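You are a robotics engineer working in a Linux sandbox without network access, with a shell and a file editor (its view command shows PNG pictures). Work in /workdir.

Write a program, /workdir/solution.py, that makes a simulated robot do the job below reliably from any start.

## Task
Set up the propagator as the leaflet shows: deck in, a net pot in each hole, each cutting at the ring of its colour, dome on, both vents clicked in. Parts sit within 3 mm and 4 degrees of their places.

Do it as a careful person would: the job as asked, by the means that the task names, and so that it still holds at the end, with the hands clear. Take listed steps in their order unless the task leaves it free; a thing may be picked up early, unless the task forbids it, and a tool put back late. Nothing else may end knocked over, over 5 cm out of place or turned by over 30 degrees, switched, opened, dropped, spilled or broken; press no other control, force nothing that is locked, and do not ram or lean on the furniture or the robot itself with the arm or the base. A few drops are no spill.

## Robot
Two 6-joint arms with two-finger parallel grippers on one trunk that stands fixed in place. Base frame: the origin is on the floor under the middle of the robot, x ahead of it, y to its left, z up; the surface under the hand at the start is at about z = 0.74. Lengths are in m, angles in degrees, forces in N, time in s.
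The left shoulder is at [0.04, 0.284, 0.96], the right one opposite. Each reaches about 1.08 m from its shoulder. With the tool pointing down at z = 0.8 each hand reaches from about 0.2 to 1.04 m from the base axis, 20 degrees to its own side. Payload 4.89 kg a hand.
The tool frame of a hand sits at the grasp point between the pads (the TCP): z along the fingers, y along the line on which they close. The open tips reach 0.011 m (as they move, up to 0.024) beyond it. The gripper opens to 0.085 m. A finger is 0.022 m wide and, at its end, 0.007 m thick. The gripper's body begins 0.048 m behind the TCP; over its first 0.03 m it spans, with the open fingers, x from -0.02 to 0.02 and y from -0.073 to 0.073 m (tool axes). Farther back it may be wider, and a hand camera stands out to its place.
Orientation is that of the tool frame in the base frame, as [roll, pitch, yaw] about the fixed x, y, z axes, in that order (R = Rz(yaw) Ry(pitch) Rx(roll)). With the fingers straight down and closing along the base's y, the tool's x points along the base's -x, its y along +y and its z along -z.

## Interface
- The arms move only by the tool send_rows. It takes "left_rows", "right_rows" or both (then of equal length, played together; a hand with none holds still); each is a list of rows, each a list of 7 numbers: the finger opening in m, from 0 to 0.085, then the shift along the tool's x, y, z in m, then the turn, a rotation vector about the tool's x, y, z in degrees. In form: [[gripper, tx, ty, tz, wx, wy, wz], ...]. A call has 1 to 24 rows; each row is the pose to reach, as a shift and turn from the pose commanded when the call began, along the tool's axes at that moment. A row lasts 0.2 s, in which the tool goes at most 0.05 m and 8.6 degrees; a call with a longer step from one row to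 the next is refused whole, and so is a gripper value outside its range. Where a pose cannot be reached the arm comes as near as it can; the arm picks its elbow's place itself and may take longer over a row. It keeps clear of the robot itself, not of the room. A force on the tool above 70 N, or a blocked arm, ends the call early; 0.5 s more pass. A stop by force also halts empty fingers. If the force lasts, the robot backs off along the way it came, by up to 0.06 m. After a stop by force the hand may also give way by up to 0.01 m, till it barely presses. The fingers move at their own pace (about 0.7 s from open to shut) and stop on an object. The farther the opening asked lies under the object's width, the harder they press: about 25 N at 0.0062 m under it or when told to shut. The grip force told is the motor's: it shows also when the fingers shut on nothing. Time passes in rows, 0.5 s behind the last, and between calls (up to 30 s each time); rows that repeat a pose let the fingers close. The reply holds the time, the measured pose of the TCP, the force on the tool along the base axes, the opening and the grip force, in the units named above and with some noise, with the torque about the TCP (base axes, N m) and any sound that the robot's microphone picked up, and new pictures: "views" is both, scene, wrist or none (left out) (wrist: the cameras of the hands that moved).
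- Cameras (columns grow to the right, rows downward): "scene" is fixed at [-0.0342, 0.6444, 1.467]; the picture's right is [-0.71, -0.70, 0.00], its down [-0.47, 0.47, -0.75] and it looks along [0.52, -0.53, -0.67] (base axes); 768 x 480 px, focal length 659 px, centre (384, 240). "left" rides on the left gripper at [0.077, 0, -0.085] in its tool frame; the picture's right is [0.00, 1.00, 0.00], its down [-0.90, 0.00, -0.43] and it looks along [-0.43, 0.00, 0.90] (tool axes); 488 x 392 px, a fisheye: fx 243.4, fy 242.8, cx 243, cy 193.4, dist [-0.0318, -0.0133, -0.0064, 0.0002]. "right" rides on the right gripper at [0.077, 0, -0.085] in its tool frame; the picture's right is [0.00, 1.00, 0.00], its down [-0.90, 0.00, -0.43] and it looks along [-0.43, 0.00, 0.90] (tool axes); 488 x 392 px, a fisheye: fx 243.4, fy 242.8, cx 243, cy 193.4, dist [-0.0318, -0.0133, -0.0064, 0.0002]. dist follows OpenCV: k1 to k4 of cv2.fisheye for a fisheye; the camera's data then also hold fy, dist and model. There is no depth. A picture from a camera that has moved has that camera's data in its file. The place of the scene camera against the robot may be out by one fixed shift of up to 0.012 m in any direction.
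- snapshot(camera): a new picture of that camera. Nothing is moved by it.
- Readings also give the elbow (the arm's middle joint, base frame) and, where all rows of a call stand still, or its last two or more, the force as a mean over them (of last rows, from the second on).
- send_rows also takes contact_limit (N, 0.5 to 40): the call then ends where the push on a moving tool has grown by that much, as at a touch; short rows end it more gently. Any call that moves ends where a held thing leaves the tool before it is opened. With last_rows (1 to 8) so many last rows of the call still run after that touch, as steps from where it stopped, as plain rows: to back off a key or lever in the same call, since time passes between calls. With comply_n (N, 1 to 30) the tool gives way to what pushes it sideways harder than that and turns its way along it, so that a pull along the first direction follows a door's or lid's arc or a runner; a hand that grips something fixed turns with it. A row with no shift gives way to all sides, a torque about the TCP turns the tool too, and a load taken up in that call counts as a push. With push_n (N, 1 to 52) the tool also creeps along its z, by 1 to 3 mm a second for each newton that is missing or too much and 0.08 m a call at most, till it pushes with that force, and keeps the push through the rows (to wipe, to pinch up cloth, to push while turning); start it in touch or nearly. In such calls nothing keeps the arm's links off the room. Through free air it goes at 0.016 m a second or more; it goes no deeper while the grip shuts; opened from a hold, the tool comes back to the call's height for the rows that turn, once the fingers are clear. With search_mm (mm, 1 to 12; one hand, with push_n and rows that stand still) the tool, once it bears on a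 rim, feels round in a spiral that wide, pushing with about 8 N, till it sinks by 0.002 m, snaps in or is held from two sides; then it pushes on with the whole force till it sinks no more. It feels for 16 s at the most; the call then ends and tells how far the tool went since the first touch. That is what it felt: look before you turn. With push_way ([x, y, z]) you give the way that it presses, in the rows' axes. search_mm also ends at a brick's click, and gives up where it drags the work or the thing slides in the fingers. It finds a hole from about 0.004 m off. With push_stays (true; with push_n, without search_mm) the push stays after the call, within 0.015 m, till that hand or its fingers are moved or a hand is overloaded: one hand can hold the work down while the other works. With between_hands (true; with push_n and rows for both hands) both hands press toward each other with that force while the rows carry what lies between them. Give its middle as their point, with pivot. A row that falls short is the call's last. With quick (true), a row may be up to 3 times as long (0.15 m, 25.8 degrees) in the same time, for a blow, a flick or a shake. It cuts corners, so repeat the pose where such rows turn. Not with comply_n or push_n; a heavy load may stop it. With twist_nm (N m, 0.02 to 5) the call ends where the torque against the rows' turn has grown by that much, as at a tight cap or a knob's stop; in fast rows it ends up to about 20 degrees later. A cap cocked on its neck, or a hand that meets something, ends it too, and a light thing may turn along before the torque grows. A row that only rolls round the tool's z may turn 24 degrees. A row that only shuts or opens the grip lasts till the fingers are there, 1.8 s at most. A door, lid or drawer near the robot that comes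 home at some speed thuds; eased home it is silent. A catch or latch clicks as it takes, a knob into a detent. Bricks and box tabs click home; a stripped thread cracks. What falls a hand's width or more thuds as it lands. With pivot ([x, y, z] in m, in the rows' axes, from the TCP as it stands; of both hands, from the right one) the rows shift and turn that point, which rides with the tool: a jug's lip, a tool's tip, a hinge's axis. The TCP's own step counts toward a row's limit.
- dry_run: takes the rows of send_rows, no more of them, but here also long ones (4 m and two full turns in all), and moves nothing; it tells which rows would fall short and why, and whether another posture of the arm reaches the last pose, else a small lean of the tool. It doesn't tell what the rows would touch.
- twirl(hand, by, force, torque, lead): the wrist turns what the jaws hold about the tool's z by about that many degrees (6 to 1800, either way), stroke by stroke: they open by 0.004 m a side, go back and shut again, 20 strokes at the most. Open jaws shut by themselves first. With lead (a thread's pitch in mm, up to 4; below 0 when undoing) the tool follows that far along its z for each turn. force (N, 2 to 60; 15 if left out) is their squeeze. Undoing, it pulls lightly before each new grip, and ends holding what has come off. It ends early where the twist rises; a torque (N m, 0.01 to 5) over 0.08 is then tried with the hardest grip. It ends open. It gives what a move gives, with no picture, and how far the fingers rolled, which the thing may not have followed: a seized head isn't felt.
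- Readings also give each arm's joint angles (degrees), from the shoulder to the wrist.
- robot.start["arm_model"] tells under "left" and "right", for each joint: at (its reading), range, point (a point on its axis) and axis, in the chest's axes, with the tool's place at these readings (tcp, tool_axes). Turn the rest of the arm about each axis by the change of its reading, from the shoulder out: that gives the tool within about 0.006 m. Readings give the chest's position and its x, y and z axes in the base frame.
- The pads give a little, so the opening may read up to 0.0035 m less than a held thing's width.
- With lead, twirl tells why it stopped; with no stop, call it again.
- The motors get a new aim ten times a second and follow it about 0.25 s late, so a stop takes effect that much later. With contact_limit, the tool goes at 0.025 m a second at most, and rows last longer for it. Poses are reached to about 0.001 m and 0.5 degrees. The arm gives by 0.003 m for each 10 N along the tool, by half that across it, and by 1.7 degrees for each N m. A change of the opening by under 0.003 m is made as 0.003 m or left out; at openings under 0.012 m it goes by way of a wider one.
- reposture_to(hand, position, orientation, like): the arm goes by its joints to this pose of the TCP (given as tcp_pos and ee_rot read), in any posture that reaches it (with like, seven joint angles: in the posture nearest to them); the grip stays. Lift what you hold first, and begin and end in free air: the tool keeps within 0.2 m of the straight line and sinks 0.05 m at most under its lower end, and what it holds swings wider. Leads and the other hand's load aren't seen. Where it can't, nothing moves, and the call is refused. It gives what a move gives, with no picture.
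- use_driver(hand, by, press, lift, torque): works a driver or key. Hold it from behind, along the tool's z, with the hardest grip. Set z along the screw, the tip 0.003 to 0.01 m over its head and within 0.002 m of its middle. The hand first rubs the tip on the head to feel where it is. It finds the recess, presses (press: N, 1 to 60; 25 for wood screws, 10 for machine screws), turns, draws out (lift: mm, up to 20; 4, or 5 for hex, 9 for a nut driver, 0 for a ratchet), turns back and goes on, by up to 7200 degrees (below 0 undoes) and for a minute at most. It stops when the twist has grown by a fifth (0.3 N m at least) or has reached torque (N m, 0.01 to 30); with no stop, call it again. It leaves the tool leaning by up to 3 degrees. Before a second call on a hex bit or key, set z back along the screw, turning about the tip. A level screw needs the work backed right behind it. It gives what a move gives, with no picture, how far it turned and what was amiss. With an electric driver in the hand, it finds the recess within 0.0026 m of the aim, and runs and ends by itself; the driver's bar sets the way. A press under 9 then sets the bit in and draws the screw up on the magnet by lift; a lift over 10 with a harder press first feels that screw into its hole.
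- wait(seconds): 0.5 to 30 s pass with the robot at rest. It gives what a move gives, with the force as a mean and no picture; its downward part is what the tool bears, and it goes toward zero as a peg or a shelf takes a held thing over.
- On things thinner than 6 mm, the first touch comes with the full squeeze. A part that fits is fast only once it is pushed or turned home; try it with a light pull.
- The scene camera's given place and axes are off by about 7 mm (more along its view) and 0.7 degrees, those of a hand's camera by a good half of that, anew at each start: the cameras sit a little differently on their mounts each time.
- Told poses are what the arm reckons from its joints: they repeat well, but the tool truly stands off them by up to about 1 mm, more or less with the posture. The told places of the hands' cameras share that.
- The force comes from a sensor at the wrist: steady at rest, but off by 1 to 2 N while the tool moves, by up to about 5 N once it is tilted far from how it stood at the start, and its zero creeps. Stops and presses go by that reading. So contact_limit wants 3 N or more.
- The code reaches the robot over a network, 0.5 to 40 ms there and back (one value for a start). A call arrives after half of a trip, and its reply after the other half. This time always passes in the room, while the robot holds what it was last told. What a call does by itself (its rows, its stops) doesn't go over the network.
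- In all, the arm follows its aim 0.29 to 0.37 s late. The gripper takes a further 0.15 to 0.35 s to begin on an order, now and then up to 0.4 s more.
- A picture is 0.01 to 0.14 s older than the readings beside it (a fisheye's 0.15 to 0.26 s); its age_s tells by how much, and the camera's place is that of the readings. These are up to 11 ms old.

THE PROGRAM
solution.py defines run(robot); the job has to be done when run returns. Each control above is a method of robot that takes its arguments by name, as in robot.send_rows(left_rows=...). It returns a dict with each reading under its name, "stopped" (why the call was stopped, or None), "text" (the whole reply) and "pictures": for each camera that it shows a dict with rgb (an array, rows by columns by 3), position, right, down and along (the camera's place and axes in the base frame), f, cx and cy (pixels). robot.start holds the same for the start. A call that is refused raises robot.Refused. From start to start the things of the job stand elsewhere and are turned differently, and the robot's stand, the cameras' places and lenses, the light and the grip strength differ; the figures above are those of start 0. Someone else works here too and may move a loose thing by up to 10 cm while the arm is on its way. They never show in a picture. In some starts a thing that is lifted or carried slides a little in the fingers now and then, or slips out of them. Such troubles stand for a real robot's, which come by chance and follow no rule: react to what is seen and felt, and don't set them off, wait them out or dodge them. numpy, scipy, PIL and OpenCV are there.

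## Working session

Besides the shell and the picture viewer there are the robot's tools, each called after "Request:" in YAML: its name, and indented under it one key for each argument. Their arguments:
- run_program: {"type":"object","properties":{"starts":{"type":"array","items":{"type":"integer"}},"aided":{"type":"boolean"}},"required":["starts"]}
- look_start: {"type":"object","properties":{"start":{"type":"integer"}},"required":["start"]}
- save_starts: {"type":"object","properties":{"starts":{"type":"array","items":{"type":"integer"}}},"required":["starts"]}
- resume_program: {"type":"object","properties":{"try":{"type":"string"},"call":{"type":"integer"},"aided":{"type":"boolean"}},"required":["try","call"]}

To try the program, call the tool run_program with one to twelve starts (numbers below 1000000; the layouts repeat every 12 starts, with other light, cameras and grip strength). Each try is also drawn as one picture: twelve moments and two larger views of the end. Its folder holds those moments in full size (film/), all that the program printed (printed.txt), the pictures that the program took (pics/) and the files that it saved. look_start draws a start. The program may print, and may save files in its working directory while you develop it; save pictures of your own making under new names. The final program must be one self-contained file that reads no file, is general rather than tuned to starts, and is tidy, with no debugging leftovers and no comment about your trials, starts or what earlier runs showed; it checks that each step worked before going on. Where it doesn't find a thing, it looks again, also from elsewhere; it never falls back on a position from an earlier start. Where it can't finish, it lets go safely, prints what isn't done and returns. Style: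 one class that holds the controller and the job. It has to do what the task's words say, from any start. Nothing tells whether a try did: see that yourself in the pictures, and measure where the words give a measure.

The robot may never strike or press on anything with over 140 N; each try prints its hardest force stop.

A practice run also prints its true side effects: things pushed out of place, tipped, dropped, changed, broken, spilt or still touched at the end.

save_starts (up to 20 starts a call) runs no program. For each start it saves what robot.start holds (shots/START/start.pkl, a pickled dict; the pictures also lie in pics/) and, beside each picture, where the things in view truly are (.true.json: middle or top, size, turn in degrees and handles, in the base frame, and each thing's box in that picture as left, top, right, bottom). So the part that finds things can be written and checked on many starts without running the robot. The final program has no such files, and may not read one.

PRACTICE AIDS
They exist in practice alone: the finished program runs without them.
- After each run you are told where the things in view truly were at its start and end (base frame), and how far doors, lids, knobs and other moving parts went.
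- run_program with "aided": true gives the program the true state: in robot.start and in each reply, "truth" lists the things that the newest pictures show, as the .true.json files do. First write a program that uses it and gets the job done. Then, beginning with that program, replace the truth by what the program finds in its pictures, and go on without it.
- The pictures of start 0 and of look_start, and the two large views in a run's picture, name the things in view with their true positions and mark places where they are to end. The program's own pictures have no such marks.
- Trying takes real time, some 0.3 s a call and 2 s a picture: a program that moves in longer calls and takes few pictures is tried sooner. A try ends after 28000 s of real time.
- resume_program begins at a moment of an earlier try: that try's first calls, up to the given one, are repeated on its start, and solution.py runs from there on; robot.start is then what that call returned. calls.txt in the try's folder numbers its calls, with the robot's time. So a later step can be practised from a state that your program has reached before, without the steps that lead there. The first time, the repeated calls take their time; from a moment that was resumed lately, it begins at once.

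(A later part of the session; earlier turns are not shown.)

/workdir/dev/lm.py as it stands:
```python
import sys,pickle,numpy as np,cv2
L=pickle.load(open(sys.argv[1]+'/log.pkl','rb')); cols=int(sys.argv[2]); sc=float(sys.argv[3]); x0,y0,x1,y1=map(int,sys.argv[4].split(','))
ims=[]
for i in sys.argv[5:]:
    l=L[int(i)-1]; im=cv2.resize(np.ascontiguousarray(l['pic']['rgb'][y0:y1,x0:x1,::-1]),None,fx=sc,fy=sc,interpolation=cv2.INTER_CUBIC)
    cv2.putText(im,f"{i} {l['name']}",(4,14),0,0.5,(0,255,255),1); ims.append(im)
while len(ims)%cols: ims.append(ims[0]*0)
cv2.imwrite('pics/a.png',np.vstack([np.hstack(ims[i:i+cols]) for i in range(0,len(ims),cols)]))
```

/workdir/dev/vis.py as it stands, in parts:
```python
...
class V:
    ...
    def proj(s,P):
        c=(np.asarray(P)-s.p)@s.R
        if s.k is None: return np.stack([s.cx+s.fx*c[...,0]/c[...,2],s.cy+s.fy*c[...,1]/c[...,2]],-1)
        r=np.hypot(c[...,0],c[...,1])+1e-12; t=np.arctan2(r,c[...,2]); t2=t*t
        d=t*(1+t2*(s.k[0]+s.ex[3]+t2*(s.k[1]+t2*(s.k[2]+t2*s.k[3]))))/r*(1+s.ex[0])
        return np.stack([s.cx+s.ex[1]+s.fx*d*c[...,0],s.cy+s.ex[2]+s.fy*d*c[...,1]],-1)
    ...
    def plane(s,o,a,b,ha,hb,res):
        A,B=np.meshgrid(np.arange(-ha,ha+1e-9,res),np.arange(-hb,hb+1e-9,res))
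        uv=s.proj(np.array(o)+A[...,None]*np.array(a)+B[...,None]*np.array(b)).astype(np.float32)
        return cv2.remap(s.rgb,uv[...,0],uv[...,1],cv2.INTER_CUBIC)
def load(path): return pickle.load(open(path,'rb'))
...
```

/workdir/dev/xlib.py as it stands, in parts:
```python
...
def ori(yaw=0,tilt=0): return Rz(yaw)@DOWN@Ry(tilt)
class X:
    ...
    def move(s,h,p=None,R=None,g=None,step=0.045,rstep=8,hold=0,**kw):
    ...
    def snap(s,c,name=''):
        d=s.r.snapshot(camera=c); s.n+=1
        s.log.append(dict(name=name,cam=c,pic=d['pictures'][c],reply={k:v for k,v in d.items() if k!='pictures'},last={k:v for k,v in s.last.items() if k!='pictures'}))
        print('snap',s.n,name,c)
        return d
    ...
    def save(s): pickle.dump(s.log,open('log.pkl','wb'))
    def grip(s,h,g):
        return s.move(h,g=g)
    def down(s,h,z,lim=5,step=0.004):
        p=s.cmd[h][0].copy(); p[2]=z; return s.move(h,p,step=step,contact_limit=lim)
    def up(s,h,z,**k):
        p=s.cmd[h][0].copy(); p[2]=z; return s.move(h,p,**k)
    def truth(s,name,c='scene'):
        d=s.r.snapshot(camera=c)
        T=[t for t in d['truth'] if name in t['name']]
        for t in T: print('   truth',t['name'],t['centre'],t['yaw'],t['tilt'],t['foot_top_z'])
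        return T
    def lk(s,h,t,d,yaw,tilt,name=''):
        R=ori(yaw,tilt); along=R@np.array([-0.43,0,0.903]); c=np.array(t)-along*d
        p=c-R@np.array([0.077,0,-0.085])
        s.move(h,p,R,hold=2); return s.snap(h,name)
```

View /workdir/pics/a.png

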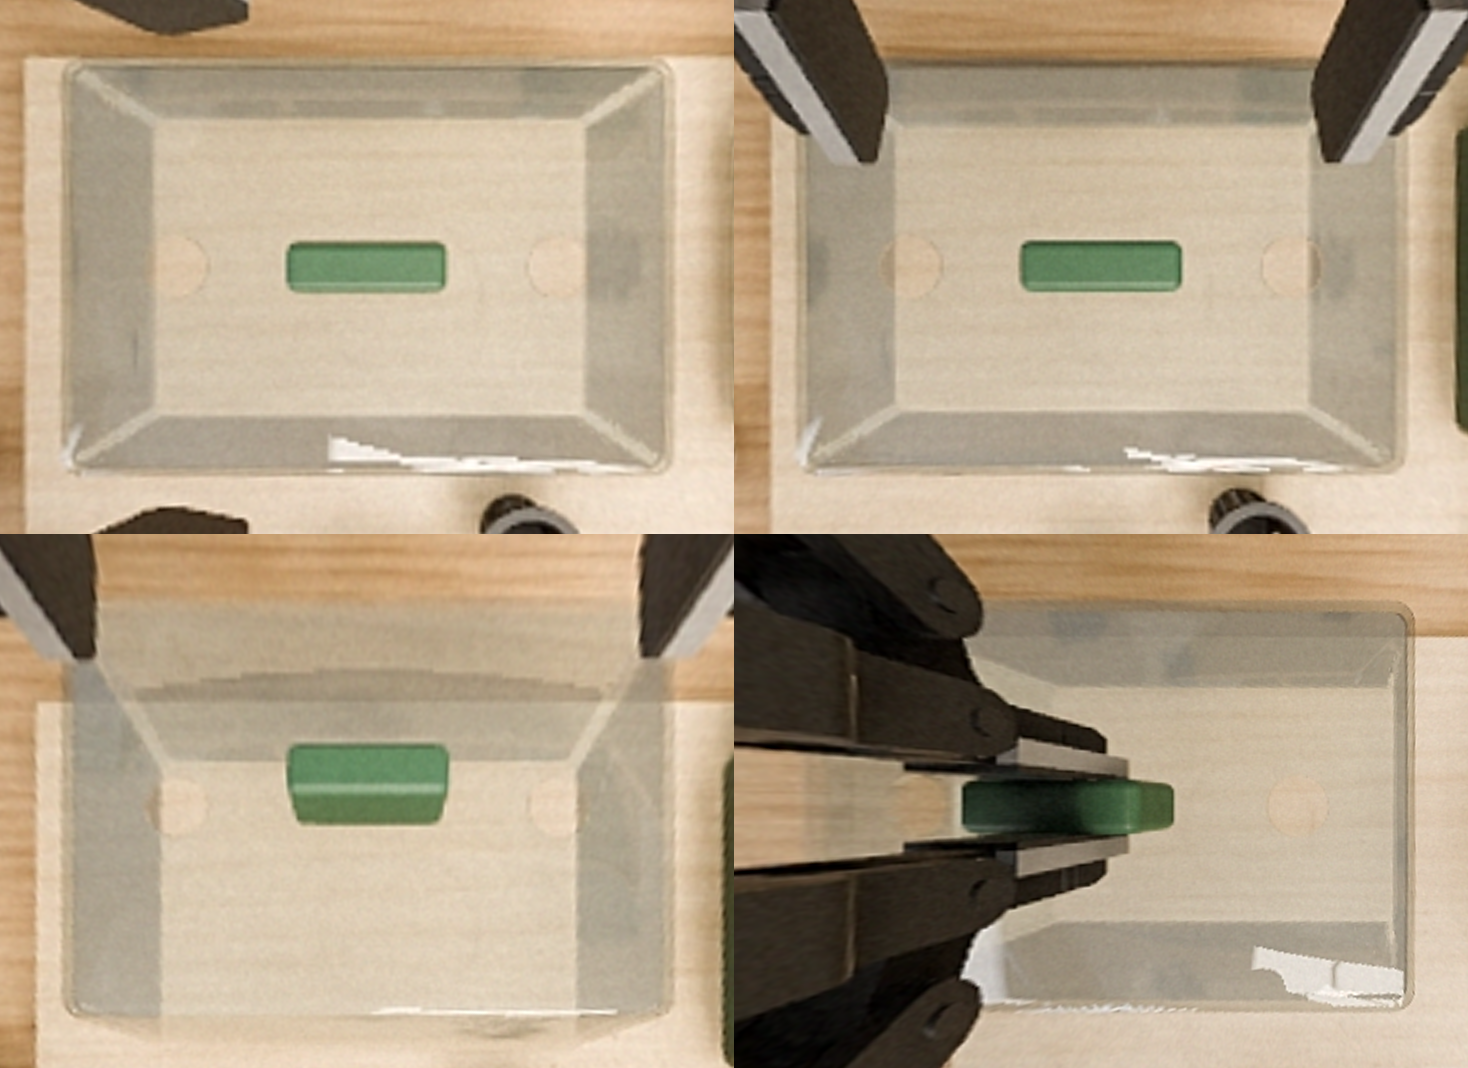

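```bash
cd /workdir; cat > dev/e6.py <<'E'
def run(robot):
    x=X(robot); r='right'; l='left'
    x.move(l,[0.5,0.45,1.1])
    x.move(r,[0.594,-0.2242,0.82],ori(90),g=0.04)
    x.down(r,0.782); x.grip(r,0.0)
    x.up(r,0.86); x.move(r,[0.589,0.0405,0.86]); x.up(r,0.835)
    d=x.down(r,0.80); x.grip(r,0.03); x.up(r,0.93)
    x.move(r,[0.4345,-0.0885,0.93],ori(0),g=0.05); x.up(r,0.809); x.grip(r,0.023); x.up(r,0.93)
    C=[0.585,-0.32]
    x.move(r,C+[0.93]); x.up(r,0.82); x.down(r,0.80,3); x.grip(r,0.05); x.up(r,0.95,g=0.085); x.truth('purple')
    for yaw,tilt in((-135,-15),(-90,-15),(-45,-15),(0,-15),(0,25),(45,-15),(90,-35),(135,-35),(160,-15),(90,10)):
        x.move(r,C+[0.97],ori(yaw))
        x.lk(r,C+[0.83],0.19 if tilt<0 else 0.16,yaw,tilt,'orbit')
    x.move(r,C+[0.95],ori(0))
    for yaw in(0,20,35,45,55,65,-20,-35,-45,-55,-65):
        T=[t for t in robot.snapshot(camera='right')['truth'] if 'purple' in t['name'] and t['centre'][0]>0.52][0]
        x.move(r,[T['centre'][0]-0.0007,T['centre'][1]+0.0005,0.89],ori(T['yaw']+yaw),g=0.056); x.up(r,0.809); d=x.grip(r,0.023)
        U=[t for t in robot.snapshot(camera='right')['truth'] if 'purple' in t['name'] and t['centre'][0]>0.52][0]
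        print('SCAN',yaw,d['right_gripper_width'],T['centre'],T['yaw'],U['centre'],U['yaw'],U['tilt'])
        x.grip(r,0.056); x.up(r,0.89)
    x.move(r,[0.5,-0.3,1.0],ori(0),g=0.085)
    print('---- dome')
    x.move(l,[0.595,0.305,0.95],ori(90),g=0.04); x.down(l,0.877); x.grip(l,0.0)
    x.up(l,0.99); x.move(l,[0.59,0.04,0.99]); x.up(l,0.945); x.down(l,0.91,5); x.grip(l,0.04); x.up(l,1.0); x.truth('dome')
    for P,H,off in(([0.46,0.042],[0.59,0.098],0),([0.381,0.031],[0.59,-0.018],0.002)):
        x.move(l,P+[0.98],ori(0),g=0.05); x.up(l,0.86,hold=1); d=x.snap(l,'prevent')
        if off:
            p=d['pictures']['left']; break
        x.down(l,0.783); x.grip(l,0.024); x.up(l,0.98); x.move(l,H+[0.98],ori(90)); x.up(l,0.945,hold=1); x.snap(l,'overhole'); x.down(l,0.90,3,0.002); x.snap(l,'touch'); x.truth('vent')
        for k in range(12):
            d=x.up(l,x.cmd[l][0][2]-0.001,hold=1); print('PUSH',[ln for ln in d['text'].split('\n') if 'sound' in ln or 'heard' in ln or 'click' in ln])
            if d['left_wrist_force'][2]>24: break
        print(d['text'],d.keys()); x.truth('vent')
        x.up(l,x.last['left_tcp_pos'][2]); x.grip(l,0.05); x.up(l,0.98,hold=1); x.snap(l,'ventin'); x.truth('vent'); x.truth('dome')
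    x.save()
E
cat dev/xlib.py dev/e6.py > solution.py
```

```text
(no output)
```

Request:
run_program:
  starts: [0]
  aided: true

```text
start 0: the program ran to its end; ended at 213 s after 173 calls; force stops 0; side effects: none; picture: runs/009_start0/film.png
truly, at the start (base frame, m): green propagator base middle [0.59, 0.04, 0.777], turned -90.0 degrees; grey cell deck middle [0.595, -0.225, 0.762], turned -90.0 degrees; black net pot middle [0.507, 0.5, 0.758], turned -10.0 degrees; lime cutting middle [0.47, -0.146, 0.801], turned 83.0 degrees; black net pot middle [0.372, 0.397, 0.768], turned 83.0 degrees; lime cutting middle [0.404, -0.374, 0.801], turned -53.0 degrees; black net pot middle [0.435, 0.299, 0.768], turned -90.0 degrees; marbled cutting middle [0.374, -0.035, 0.801], turned -93.0 degrees; black net pot middle [0.479, 0.241, 0.768], turned -88.0 degrees; marbled cutting middle [0.398, -0.219, 0.801], turned 133.0 degrees; black net pot middle [0.384, 0.18, 0.768], turned 91.0 degrees; purple cutting middle [0.435, -0.089, 0.801], turned 0.0 degrees; black net pot middle [0.435, 0.11, 0.768], turned -90.0 degrees; purple cutting middle [0.381, -0.288, 0.801], turned -73.0 degrees; clear propagator dome middle [0.595, 0.305, 0.809], turned -90.0 degrees; orange air vent middle [0.46, 0.042, 0.758], turned -90.0 degrees
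truly, at the end (base frame, m): green propagator base middle [0.59, 0.04, 0.777], turned -90.0 degrees; grey cell deck middle [0.59, 0.039, 0.804], turned -90.0 degrees; black net pot middle [0.507, 0.5, 0.758], turned -10.0 degrees; lime cutting middle [0.47, -0.146, 0.801], turned 83.0 degrees; black net pot middle [0.372, 0.397, 0.768], turned 83.0 degrees; lime cutting middle [0.404, -0.374, 0.801], turned -53.0 degrees; black net pot middle [0.435, 0.299, 0.768], turned -90.0 degrees; marbled cutting middle [0.374, -0.035, 0.801], turned -93.0 degrees; black net pot middle [0.479, 0.241, 0.768], turned -88.0 degrees; marbled cutting middle [0.398, -0.219, 0.801], turned 133.0 degrees; black net pot middle [0.384, 0.18, 0.768], turned 91.0 degrees; purple cutting middle [0.575, -0.319, 0.801], turned -19.0 degrees; black net pot middle [0.435, 0.11, 0.768], turned -90.0 degrees; purple cutting middle [0.381, -0.288, 0.801], turned -73.0 degrees; clear propagator dome middle [0.589, 0.041, 0.856], turned -90.0 degrees; orange air vent middle [0.589, 0.099, 0.897], turned 0.0 degrees
left t 201.4 at [0.5895 0.0974 0.9211] err [-0.2 -0.4  7.7] [ 0.4  0.  -0. ] F [-0.6, -1.4, 16.5] w 0.032 24.5
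PUSH []
left t 202.5 at [0.5895 0.0974 0.9211] err [-0.2 -0.4  8.7] [ 0.4  0.  -0. ] F [-1.0, -1.1, 18.5] w 0.032 23.8
PUSH []
left t 203.5 at [0.5895 0.0974 0.921 ] err [-0.2 -0.4  9.6] [ 0.4  0.  -0. ] F [-1.3, -0.8, 20.6] w 0.032 24.5
PUSH []
left t 204.6 at [0.5895 0.0974 0.9208] err [-0.2 -0.4 10.4] [ 0.4  0.  -0. ] F [-1.6, -0.6, 22.4] w 0.032 25.3
PUSH []
time_s: 204.6
left_tcp_pos: [0.5895, 0.0974, 0.9208]
left_ee_rot: [-179.7, -0.1, -90.1]
left_wrist_force: [-1.6, -0.6, 22.4]
left_torque: [0.03, 0.09, 0.02]
left_gripper_width: 0.032
left_finger_force: 25.3
left_joint angles: [18.8, 22.4, 0.0, 96.7, 119.4, 89.9, 108.7]
left_elbow: [0.211, 0.361, 1.3529]
right_tcp_pos: [0.4999, -0.2997, 1.0006]
right_ee_rot: [-180.0, -0.3, -180.0]
right_wrist_force: [0.4, -0.1, 0.6]
right_torque: [0.01, 0.07, 0.01]
right_gripper_width: 0.0851
right_finger_force: 0.0
right_joint angles: [-1.8, -3.8, 0.0, 114.9, 110.8, 90.0, -1.8]
right_elbow: [0.032, -0.4119, 1.384]
left joints allow a turn about the tool's z of: [280.0, -60.0]
chest position: [-0.0003, -0.0001, 0.96]
chest axes: [[1.0, 0.0, 0.0005], [0.0, 1.0, 0.0001], [-0.0005, -0.0001, 1.0]] dict_keys(['stopped', 'text', 'time_s', 'left_tcp_pos', 'left_ee_rot', 'left_wrist_force', 'left_torque', 'left_gripper_width', 'left_finger_force', 'left_joint angles', 'left_elbow', 'right_tcp_pos', 'right_ee_rot', 'right_wrist_force', 'right_torque', 'right_gripper_width', 'right_finger_force', 'right_joint angles', 'right_elbow', "left joints allow a turn about the tool's z of", 'chest position', 'chest axes', 'truth', 'pictures'])
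   truth orange air vent [0.589, 0.099, 0.896] 0.0 0 [0.887, 0.906]
left t 205.5 at [0.5894 0.0977 0.9209] err [-0.3 -0.1  0.1] [ 0.3  0.1 -0. ] F [2.5, -2.0, 1.7] w 0.032 24.3
left t 206.9 at [0.5892 0.0978 0.9207] err [-0.5  0.  -0.1] [ 0.1 -0.1 -0. ] F [-0.3, -0.4, 0.9] w 0.0495 0.0
left t 208.2 at [0.5889 0.0978 0.9798] err [-0.8  0.  -0.2] [ 0.1 -0.1 -0. ] F [-0.1, 0.2, 0.3] w 0.0495 0.1
snap 14 ventin left
   truth orange air vent [0.589, 0.099, 0.897] 0.0 0 [0.887, 0.906]
   truth clear propagator dome [0.589, 0.041, 0.856] -90.0 0 [0.796, 0.916]
left t 211.3 at [0.3801 0.0316 0.9792] err [-0.9  0.6 -0.8] [-0.1 -0.3  0.2] F [0.2, 0.5, 0.7] w 0.0495 0.2
left t 212.8 at [0.3803 0.0314 0.8599] err [-0.7  0.4 -0.1] [ 0.  -0.3  0.1] F [0.1, 0.3, 0.7] w 0.0495 0.1
snap 15 prevent left
```

```bash
cd /workdir; grep SCAN runs/009_start0/printed.txt; sed -n '/snap 12/,/time_s/p' runs/009_start0/printed.txt | cut -c1-140 | grep -v "PUSH \[\]"; python3 dev/lm.py runs/009_start0 5 2.0 173,113,313,273 1 2 3 4 5 6 7 8 9 10
```

```text
SCAN 0 0.0307 [0.586, -0.32, 0.801] 0.0 [0.586, -0.32, 0.801] 0.0 0
SCAN 20 0.0307 [0.586, -0.32, 0.801] 0.0 [0.586, -0.319, 0.801] 0.0 0
SCAN 35 0.03 [0.586, -0.319, 0.801] 0.0 [0.585, -0.318, 0.801] 0.0 0
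SCAN 45 0.0304 [0.585, -0.318, 0.801] 0.0 [0.584, -0.318, 0.801] 1.0 0
SCAN 55 0.0304 [0.584, -0.317, 0.801] 1.0 [0.583, -0.317, 0.801] 11.0 1
SCAN 65 0.0304 [0.583, -0.317, 0.801] 12.0 [0.582, -0.317, 0.801] 33.0 1
SCAN -20 0.0307 [0.581, -0.317, 0.801] 33.0 [0.581, -0.317, 0.801] 33.0 0
SCAN -35 0.03 [0.581, -0.317, 0.801] 33.0 [0.58, -0.317, 0.801] 31.0 1
SCAN -45 0.0304 [0.58, -0.318, 0.801] 30.0 [0.58, -0.318, 0.802] 9.0 4
SCAN -55 0.03 [0.578, -0.321, 0.801] 10.0 [0.575, -0.32, 0.801] -11.0 1
SCAN -65 0.0475 [0.575, -0.32, 0.801] -12.0 [0.575, -0.32, 0.801] -15.0 2
snap 12 overhole left
STOPPED stopped in row 14 (left hand): the force on the tool changed by as much as was asked; the commanded pose now lies on the row's line,
left t 192.0 at [0.5897 0.0978 0.9224] err [-0.3 -0.2 22.4] [-0.1  0.1  0.1] F [-0.2, -0.3, 1.7] w 0.032 25.0
snap 13 touch left
   truth orange air vent [0.589, 0.099, 0.898] 0.0 1 [0.888, 0.908]
left t 193.1 at [0.5894 0.098  0.9224] err [-0.3  0.2  1. ] [ 0.2  0.  -0. ] F [1.1, -2.4, 3.4] w 0.032 23.8
left t 194.2 at [0.5895 0.0978 0.9222] err [-0.2  0.   1.8] [ 0.1 -0.1 -0. ] F [-0.2, -1.1, 5.5] w 0.032 24.8
left t 195.2 at [0.5896 0.0978 0.9221] err [-0.1  0.   2.7] [ 0.2 -0.1 -0. ] F [-0.7, -0.8, 7.6] w 0.032 24.5
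left t 196.2 at [0.5897 0.0978 0.922 ] err [0.  0.  3.6] [ 0.2 -0.1 -0. ] F [-1.1, -0.6, 9.6] w 0.032 23.7
left t 197.3 at [0.5897 0.0979 0.9219] err [0.  0.1 4.5] [ 0.3 -0.  -0. ] F [0.1, -2.0, 11.8] w 0.032 24.1
left t 198.3 at [0.5896 0.0979 0.9219] err [-0.1  0.1  5.5] [ 0.3 -0.  -0. ] F [-0.1, -1.8, 11.9] w 0.032 23.9
left t 199.4 at [0.5895 0.0974 0.9211] err [-0.2 -0.4  5.7] [ 0.3 -0.1  0. ] F [-1.7, -0.8, 12.6] w 0.032 24.6
PUSH ['heard: snap']
left t 200.4 at [0.5895 0.0974 0.9211] err [-0.2 -0.4  6.7] [ 0.4  0.  -0. ] F [-0.1, -1.6, 14.2] w 0.032 24.5
left t 201.4 at [0.5895 0.0974 0.9211] err [-0.2 -0.4  7.7] [ 0.4  0.  -0. ] F [-0.6, -1.4, 16.5] w 0.032 24.5
left t 202.5 at [0.5895 0.0974 0.9211] err [-0.2 -0.4  8.7] [ 0.4  0.  -0. ] F [-1.0, -1.1, 18.5] w 0.032 23.8
left t 203.5 at [0.5895 0.0974 0.921 ] err [-0.2 -0.4  9.6] [ 0.4  0.  -0. ] F [-1.3, -0.8, 20.6] w 0.032 24.5
left t 204.6 at [0.5895 0.0974 0.9208] err [-0.2 -0.4 10.4] [ 0.4  0.  -0. ] F [-1.6, -0.6, 22.4] w 0.032 25.3
time_s: 204.6
```

View /workdir/pics/a.png

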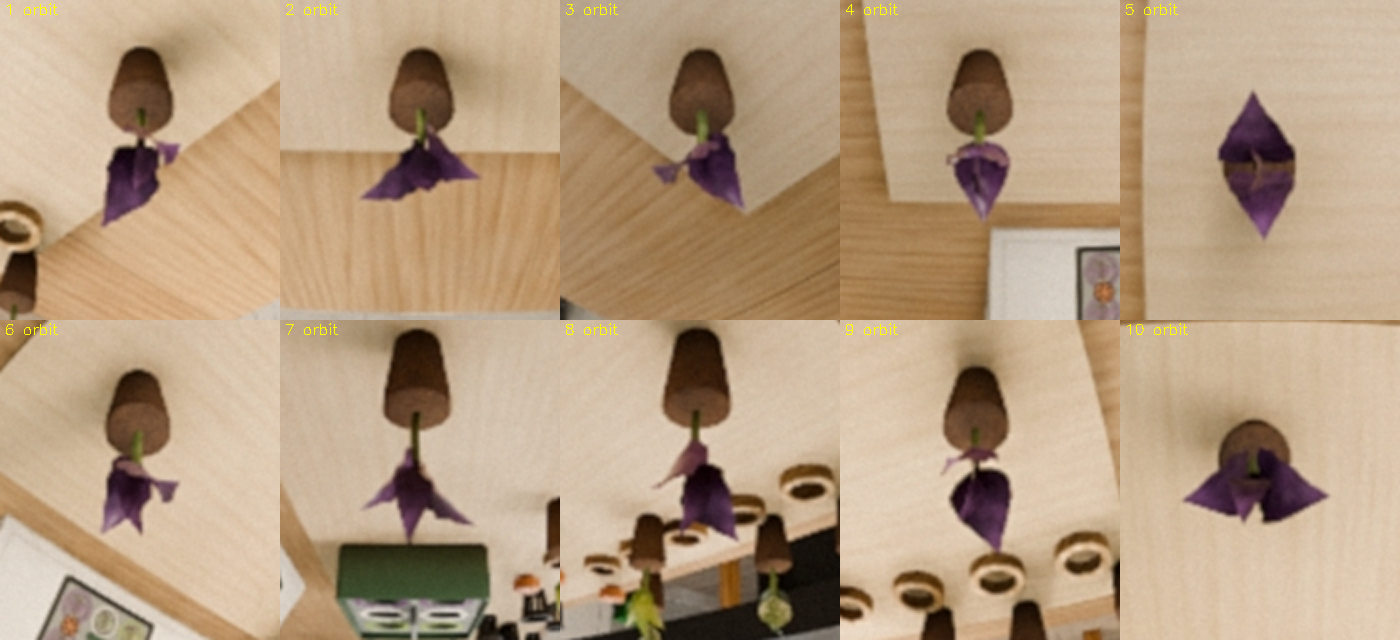

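```bash
cd /workdir; cat > dev/leaf.py <<'E'
import sys; sys.path.insert(0,'dev')
from vis import *
np.set_printoptions(suppress=True,precision=1,linewidth=150)
O=load('dev/off0b.pkl'); L=load('runs/009_start0/log.pkl')
vs=[V(l['pic'],O['right']) for l in L[:10]]
C=np.array([0.5853,-0.3195,0.7495]); S=4; h=45
def crop(v):
    c=v.proj(C+[0,0,0.08]); M=np.array([[S,0,S*(h-c[0])],[0,S,S*(h-c[1])]]); im=cv2.warpAffine(v.rgb,M,(2*h*S,)*2,flags=cv2.INTER_CUBIC).astype(np.float32)
    return M,im
D=[crop(v) for v in vs]
def mk(im):
    l=np.log(im+8); t=l[...,2]-l[...,1]; return np.clip((t+0.10)/0.16,0,1)
MS=[mk(im) for M,im in D]
for k in(6,7,8): MS[k]=np.where((D[k][1].max(2)-D[k][1].min(2)<12)&(D[k][1].max(2)<70),0.5,MS[k])
X=np.array([[[2,0,72],[23.5,2,103],[7,11,78],[7,-11,78],[14,10,92],[14,-8,92]],[[-1,0,62],[-23,-2,84],[-6,10,68],[-6,-11,68],[-14,8,78],[-14,-10,78]],[[0,0,78],[-2,-12,102],[6,-2,85],[-6,-2,85],[4,-8,93],[-5,-8,93]]],float)
def rend(X,k):
    m=np.zeros((2*h*S,)*2,np.uint8); M=D[k][0]
    for lf in X:
        uv=vs[k].proj(C+lf/1000)@M[:,:2].T+M[:,2]; cv2.fillConvexPoly(m,cv2.convexHull((uv*8).astype(np.int32)),1,8,3)
    return m
W=[(m-0.5).astype(np.float32) for m in MS]
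def sc(X): return sum(cv2.sumElems(W[k]*rend(X,k))[0] for k in range(10))
rng=np.random.default_rng(0); b=sc(X)
for it in range(9000):
    Y=X.copy(); Y[rng.integers(3),rng.integers(6)]+=rng.normal(size=3)*rng.choice([0.5,1.5,4]); s=sc(Y)
    if s>b: b,X=s,Y
print(b,X)
ims=[]
for k in range(10):
    im=D[k][1].clip(0,255).astype(np.uint8); cs,_=cv2.findContours(rend(X,k),0,1); cv2.drawContours(im,cs,-1,(0,255,255),1); ims.append(cv2.resize(im,(280,280)))
cv2.imwrite('pics/a.png',np.vstack([np.hstack(ims[:5]),np.hstack(ims[5:])])[...,::-1])
L=load('runs/006_start0/log.pkl'); v=V(L[9]['pic'],O['right']); L3=load('runs/003_start0/log.pkl'); w=V(L3[10]['pic'],O['left'])
a=v.plane([0.5,0.05,0.944],[1,0,0],[0,0,-1],0.035,0.035,0.0002); b=w.plane([0.507,0.5,0.758],[0,-1,0],[-1,0,0],0.035,0.035,0.0002)
c=V(L3[8]['pic'],O['left']).plane([0.435,0.299,0.788],[0,-1,0],[-1,0,0],0.035,0.035,0.0002); d=V(L3[9]['pic'],O['left']).plane([0.46,0.042,0.768],[0,-1,0],[-1,0,0],0.035,0.035,0.0002)
cv2.imwrite('pics/b.png',np.hstack([a,b,c,d])[...,::-1])
E
export OMP_NUM_THREADS=1; time timeout 500 python3 dev/leaf.py
```

```text
55638.89124798775 [[[  0.    3.7  66.7]
  [ 20.9   1.9  92.7]
  [  2.2  12.9  72.3]
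  [  2.9 -10.7  76.3]
  [  9.7  10.7  82.3]
  [ 16.    6.3  87.9]]

 [[ -3.5 -13.7  84.1]
  [-13.8   5.6  94.6]
  [ -0.9   0.8  72.1]
  [ -4.1   0.1  85.1]
  [ -4.4  12.4  85.4]
  [-22.3  -1.5 101.3]]

 [[  0.    0.9  71.4]
  [  2.7   5.7 102.1]
  [  7.5  -1.5  87.9]
  [  5.2  -0.6  92.9]
  [  4.3  -1.1  77. ]
  [ -4.7   0.   92. ]]]
real	0m18.061s
user	0m17.372s
sys	0m0.319s
```

```bash
cd /workdir; python3 -c "
from PIL import Image
a=Image.open('pics/a.png');b=Image.open('pics/b.png');m=Image.new('RGB',(1404,a.height+b.height));m.paste(a,(0,0));m.paste(b,(0,a.height));m.save('pics/a.png')"
```

```text
(no output)
```

View /workdir/pics/a.png

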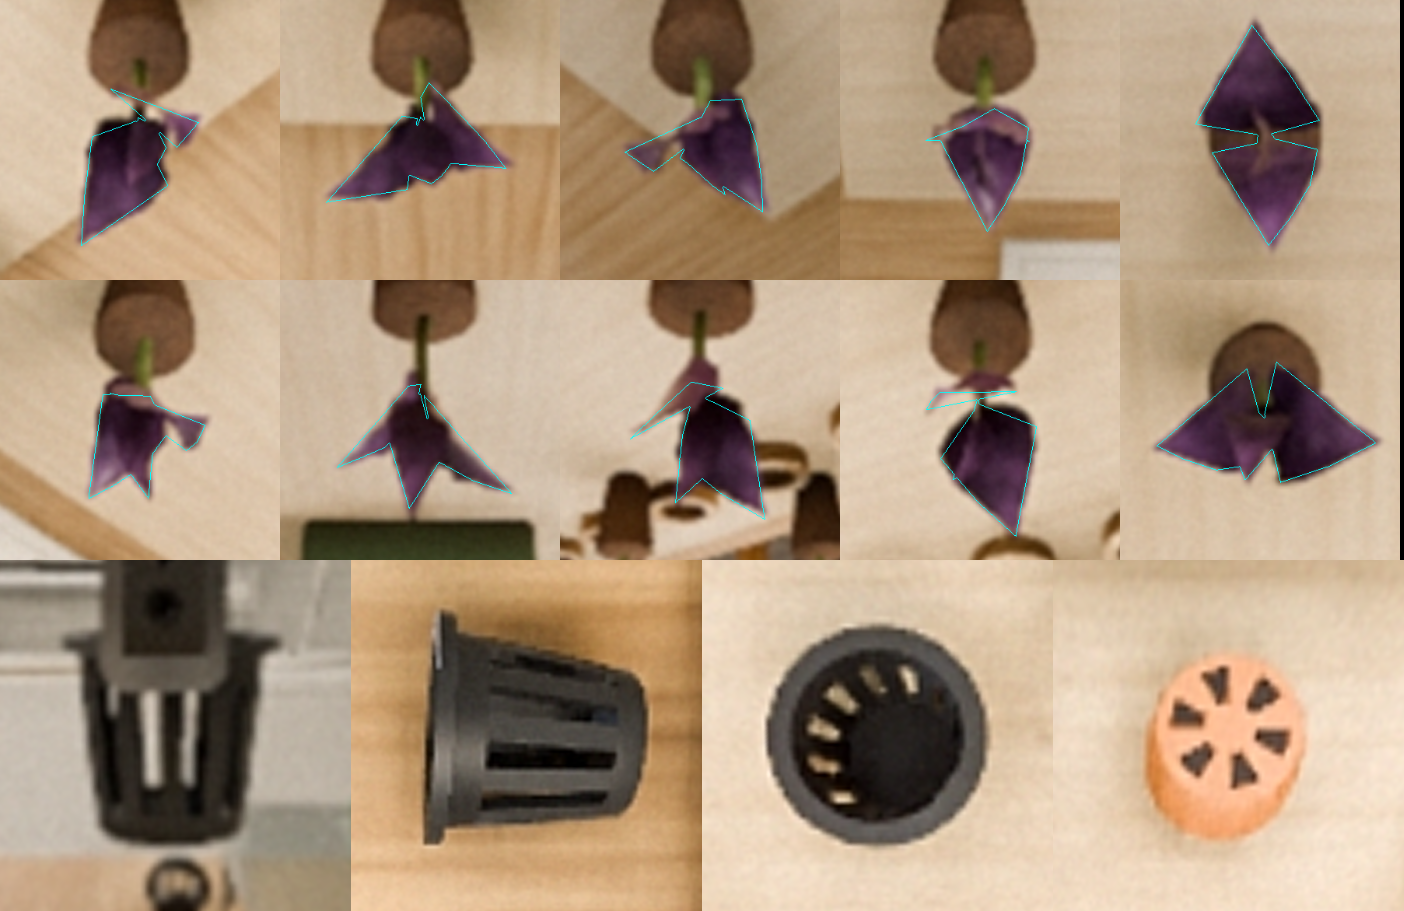

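```bash
cd /workdir; df -h . | tail -1; cat > dev/p1_geom.py <<'E'
"""Sets up a propagator: deck, net pots, cuttings, dome and vents, in the leaflet's order.

The hand cameras are calibrated on the deck's rings. Parts are found by colour, and their poses
by fitting their outlines. Every grasp is checked against a model of the hand and of the things
round it, and every step is checked by sight or feel and tried again if it did not work.
Lengths are in m and angles in degrees. A part's frame has its origin in the middle of its
foot, z up and x along its long side.
"""
from types import SimpleNamespace as Record

import cv2
import numpy as np
from scipy.spatial.transform import Rotation

UP = np.array([0.0, 0.0, 1.0])
DOWN = np.diag([-1.0, 1.0, -1.0])
HANDS = ("left", "right")


# ---------------------------------------------------------------- geometry

def turn(yaw, tilt=0.0, roll=0.0):
    return Rotation.from_euler("ZYX", [yaw, tilt, roll], degrees=True).as_matrix()


def angles(R):
    """The yaw, tilt and roll of turn()."""
    return np.degrees([np.arctan2(R[1, 0], R[0, 0]), -np.arcsin(np.clip(R[2, 0], -1, 1)),
                       np.arctan2(R[2, 1], R[2, 2])])


def tool(yaw, tilt=0.0):
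    """Tool axes with level jaws. A positive tilt raises the camera's side of the hand."""
    return turn(yaw, tilt) @ DOWN


def about(vector):
    """The rotation by a rotation vector in radians."""
    return cv2.Rodrigues(np.asarray(vector, float))[0]


def wrap(angle, period=360.0):
    return (angle + period / 2) % period - period / 2


def unit(v):
    return v / (np.linalg.norm(v, axis=-1, keepdims=True) + 1e-12)


def lean(R):
    """How far a part's axis is from upright."""
    return float(np.degrees(np.arccos(np.clip(R[2, 2], -1, 1))))


def apart(a, b):
    """The distance of two places, seen from above."""
    return float(np.hypot(*(np.asarray(a)[:2] - np.asarray(b)[:2])))


def ramp(value, none, full):
    return np.clip((value - none) / (full - none), 0.0, 1.0)


def circle(radius, z, x=0.0, y=0.0, count=32):
    a = np.arange(count) * 2 * np.pi / count
    return np.stack([x + radius * np.cos(a), y + radius * np.sin(a), np.full(count, z)], 1)


def oblong(half_x, half_y, z, corner):
    """A rectangle with rounded corners."""
    a = np.radians(np.repeat([0, 90, 180, 270], 4) + np.tile([0, 30, 60, 90], 4))
    sx, sy = np.repeat([1, -1, -1, 1], 4), np.repeat([1, 1, -1, -1], 4)
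    return np.stack([sx * (half_x - corner) + corner * np.cos(a),
                     sy * (half_y - corner) + corner * np.sin(a), np.full(16, z)], 1)
E
cat > dev/p3_arm.py <<'E'
class Trouble(Exception):
    """A step went wrong; it may be tried again."""


class Propagator:
    """The controller and the job."""

    def __init__(self, robot):
        self.robot = robot
        self.reading = robot.start
        self.opening = {hand: OPEN for hand in HANDS}
        self.mount = {hand: np.zeros(6) for hand in HANDS}

    # ------------------------------------------------------------ arms

    def pose(self, hand):
        return (np.array(self.reading[hand + "_tcp_pos"], float),
                Rotation.from_euler("xyz", self.reading[hand + "_ee_rot"], degrees=True).as_matrix())

    def links(self, hand, joints):
        """Points on the joints' axes, those axes, and the tool's pose, at these joint angles."""
        model = self.robot.start["arm_model"][hand]
        R, shift = np.eye(3), np.array(self.reading["chest position"], float)
        points, axes = [], []
        for angle, zero, point, axis in zip(joints, model["at"], model["point"], model["axis"]):
            points.append(R @ point + shift)
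            axes.append(R @ axis)
            R = R @ about(np.radians(angle - zero) * np.array(axis))
            shift = points[-1] - R @ point
        return np.array(points), np.array(axes), R @ model["tcp"] + shift, R @ np.array(model["tool_axes"]).T

    def posture(self, hand, p, R):
        """Joint angles for a tool pose, well inside their ranges, or None."""
        model = self.robot.start["arm_model"][hand]
        joints = np.array(model["at"], float)
        yaw, tilt, roll = angles(R @ DOWN)
        for share in (0.25, 0.5, 0.75) + (1.0,) * 12:
            points, axes, at, facing = self.links(hand, joints)
            goal = turn(yaw * share, tilt * share, roll) @ DOWN
            error = np.r_[p - at, 0.3 * cv2.Rodrigues(goal @ facing.T)[0].ravel()]
            if share == 1.0 and np.linalg.norm(error) < 0.001:
                low, high = np.array(model["range"], float).T
                inside = (low == high) | ((joints > low + 10) & (joints < high - 10))
                return joints if inside.all() and 30 < joints[5] < 150 else None
            J = np.hstack([np.cross(axes, at - points), 0.3 * axes]).T
            step = np.degrees(J.T @ np.linalg.solve(J @ J.T + 1e-4 * np.eye(6), error))
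            joints += step * min(1.0, 45 / (np.abs(step).max() + 1e-9))
        return None

    def send(self, hand, rows, **options):
        self.reading = self.robot.send_rows(**{hand + "_rows": np.asarray(rows, float).tolist()}, **options)
        return self.reading["stopped"]

    def move(self, hand, p, R=None, opening=None, step=0.045, rest=0, **options):
        """Goes straight to a pose, never turning the wrist through its end; tells why it stopped, if it did."""
        self.opening[hand] = self.opening[hand] if opening is None else opening
        R = self.pose(hand)[1] if R is None else R
        while True:
            here, facing = self.pose(hand)
            first, last = angles(facing @ DOWN), angles(R @ DOWN)
            count = int(max(np.linalg.norm(p - here) / step, np.linalg.norm(last - first) / 7.5)) + 1
            shares = np.r_[np.arange(1, count + 1) / count, np.ones(rest)]
            rows = [[self.opening[hand], *((p - here) * s @ facing),
                     *Rotation.from_matrix(facing.T @ turn(*(first + (last - first) * s)) @ DOWN).as_rotvec(degrees=True)]
                    for s in shares]
            if len(rows) <= 24:
                return self.send(hand, rows, **options)
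            stopped = self.send(hand, rows[:20], **{k: v for k, v in options.items() if k != "views"})
            if stopped or np.linalg.norm(self.pose(hand)[0] - here - (p - here) * shares[19]) > 0.02:
                return stopped or "the pose is out of reach"

    def grip(self, hand, opening):
        self.opening[hand] = opening
        self.send(hand, [[opening, 0, 0, 0, 0, 0, 0]])
        return self.reading[hand + "_gripper_width"]
E
cat > dev/harness.py <<'E'


# ==== DEV HARNESS ====
import pickle as _pk, time as _tm
class _Proxy:
    def __init__(s, r):
        s._r = r; s.start = r.start; s.Refused = r.Refused; s.n = 0; s.truth = r.start.get('truth')
        s.f = open('log.pkl', 'wb'); s._log('start', {}, r.start)
    def _log(s, name, kw, d):
        e = {k: v for k, v in d.items() if k != 'pictures'}
        e['pictures'] = {c: {k: (cv2.imencode('.png', np.ascontiguousarray(v))[1] if k == 'rgb' else v) for k, v in p.items()} for c, p in d.get('pictures', {}).items()}
        _pk.dump((name, kw, e), s.f); s.f.flush()
    def __getattr__(s, name):
        fn = getattr(s._r, name)
        def call(**kw):
            d = fn(**kw); s.n += 1; s._log(name, kw, d)
            if d.get('truth'): s.truth = d['truth']
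            if d.get('stopped') and 'as much as was asked' not in d['stopped']: print('   [call %d] STOPPED %s' % (s.n, d['stopped']))
            if d.get('heard'): print('   [call %d] heard %s' % (s.n, d['heard']))
            return d
        return call
E
cat > dev/g1.py <<'E'
OPEN=0.085
def run(robot):
    robot=_Proxy(robot); c=Propagator(robot)
    T={t['name']:np.array(t['centre']) for t in robot.start['truth']}
    B=T['green propagator base']; D=T['grey cell deck']; H=T['clear propagator dome']
    def look(h,t,d,yaw,tilt):
        R=tool(yaw,tilt); p=np.array(t)-R@np.array([-0.43,0,0.903])*d-R@np.array([0.077,0,-0.085])
        q=c.posture(h,p,R)
        if q is None: print('unreachable',h,p,yaw,tilt); return
        s=c.move(h,p,R,rest=2,views='wrist')
        print(h,np.round((c.pose(h)[0]-p)*1000,1),np.abs(q-c.reading[h+'_joint angles']).max().round(1),s)
    c.move('left',np.array([0.45,0.5,1.1]),tool(0))
    for yaw,tilt,d in((0,15,0.33),(-80,25,0.27),(-40,-15,0.29),(40,30,0.27),(100,0,0.27)):
        look('right',[D[0],D[1],0.754],d,yaw,tilt)
    look('right',[B[0],B[1],0.806],0.24,90,15); look('right',[B[0],B[1],0.806],0.24,0,15)
    for dy in(-0.03,-0.17,-0.31,-0.45): look('right',[B[0]-0.13,B[1]+dy,0.75],0.30,0,10)
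    c.move('right',np.array([0.45,-0.5,1.1]),tool(0))
    for dy in(0.0,0.14,0.28,0.42): look('left',[B[0]-0.13,B[1]+dy,0.75],0.30,0,10)
    look('left',[H[0],H[1],0.86],0.2,0,10); look('left',[H[0],H[1],0.86],0.2,-90,10)
E
cat dev/p1_geom.py dev/p3_arm.py dev/harness.py dev/g1.py > solution.py; python3 -c "
exec(open('solution.py').read())
import pickle,time
r=Record(start=pickle.load(open('shots/0/start.pkl','rb'))); c=Propagator(r)
print(c.links('left',r.start['left_joint angles'])[2:]); t=time.time(); print(c.posture('left',np.array([0.5895, 0.0974, 0.9208]),tool(90)),time.time()-t); print(c.posture('right',np.array([0.5, -0.3, 1]),tool(-150,30)))
"
```

```text
/dev/vda        252G  1.6G   80G   2% /
(array([0.51713724, 0.21661008, 1.09852438]), array([[-1.00000112e+00, -2.43620150e-05,  2.22504953e-04],
       [-2.51846920e-05,  9.99998900e-01,  1.69664270e-03],
       [-2.22387935e-04,  1.69693544e-03, -9.99999981e-01]]))
[ 18.86254608  22.45090711   0.          96.53218111 118.98648044
  89.99284024 108.83598345] 0.0020029544830322266
[-13.11338717 -16.12192747   0.         136.36063118 143.09432141
  70.01676334 140.96840999]
```

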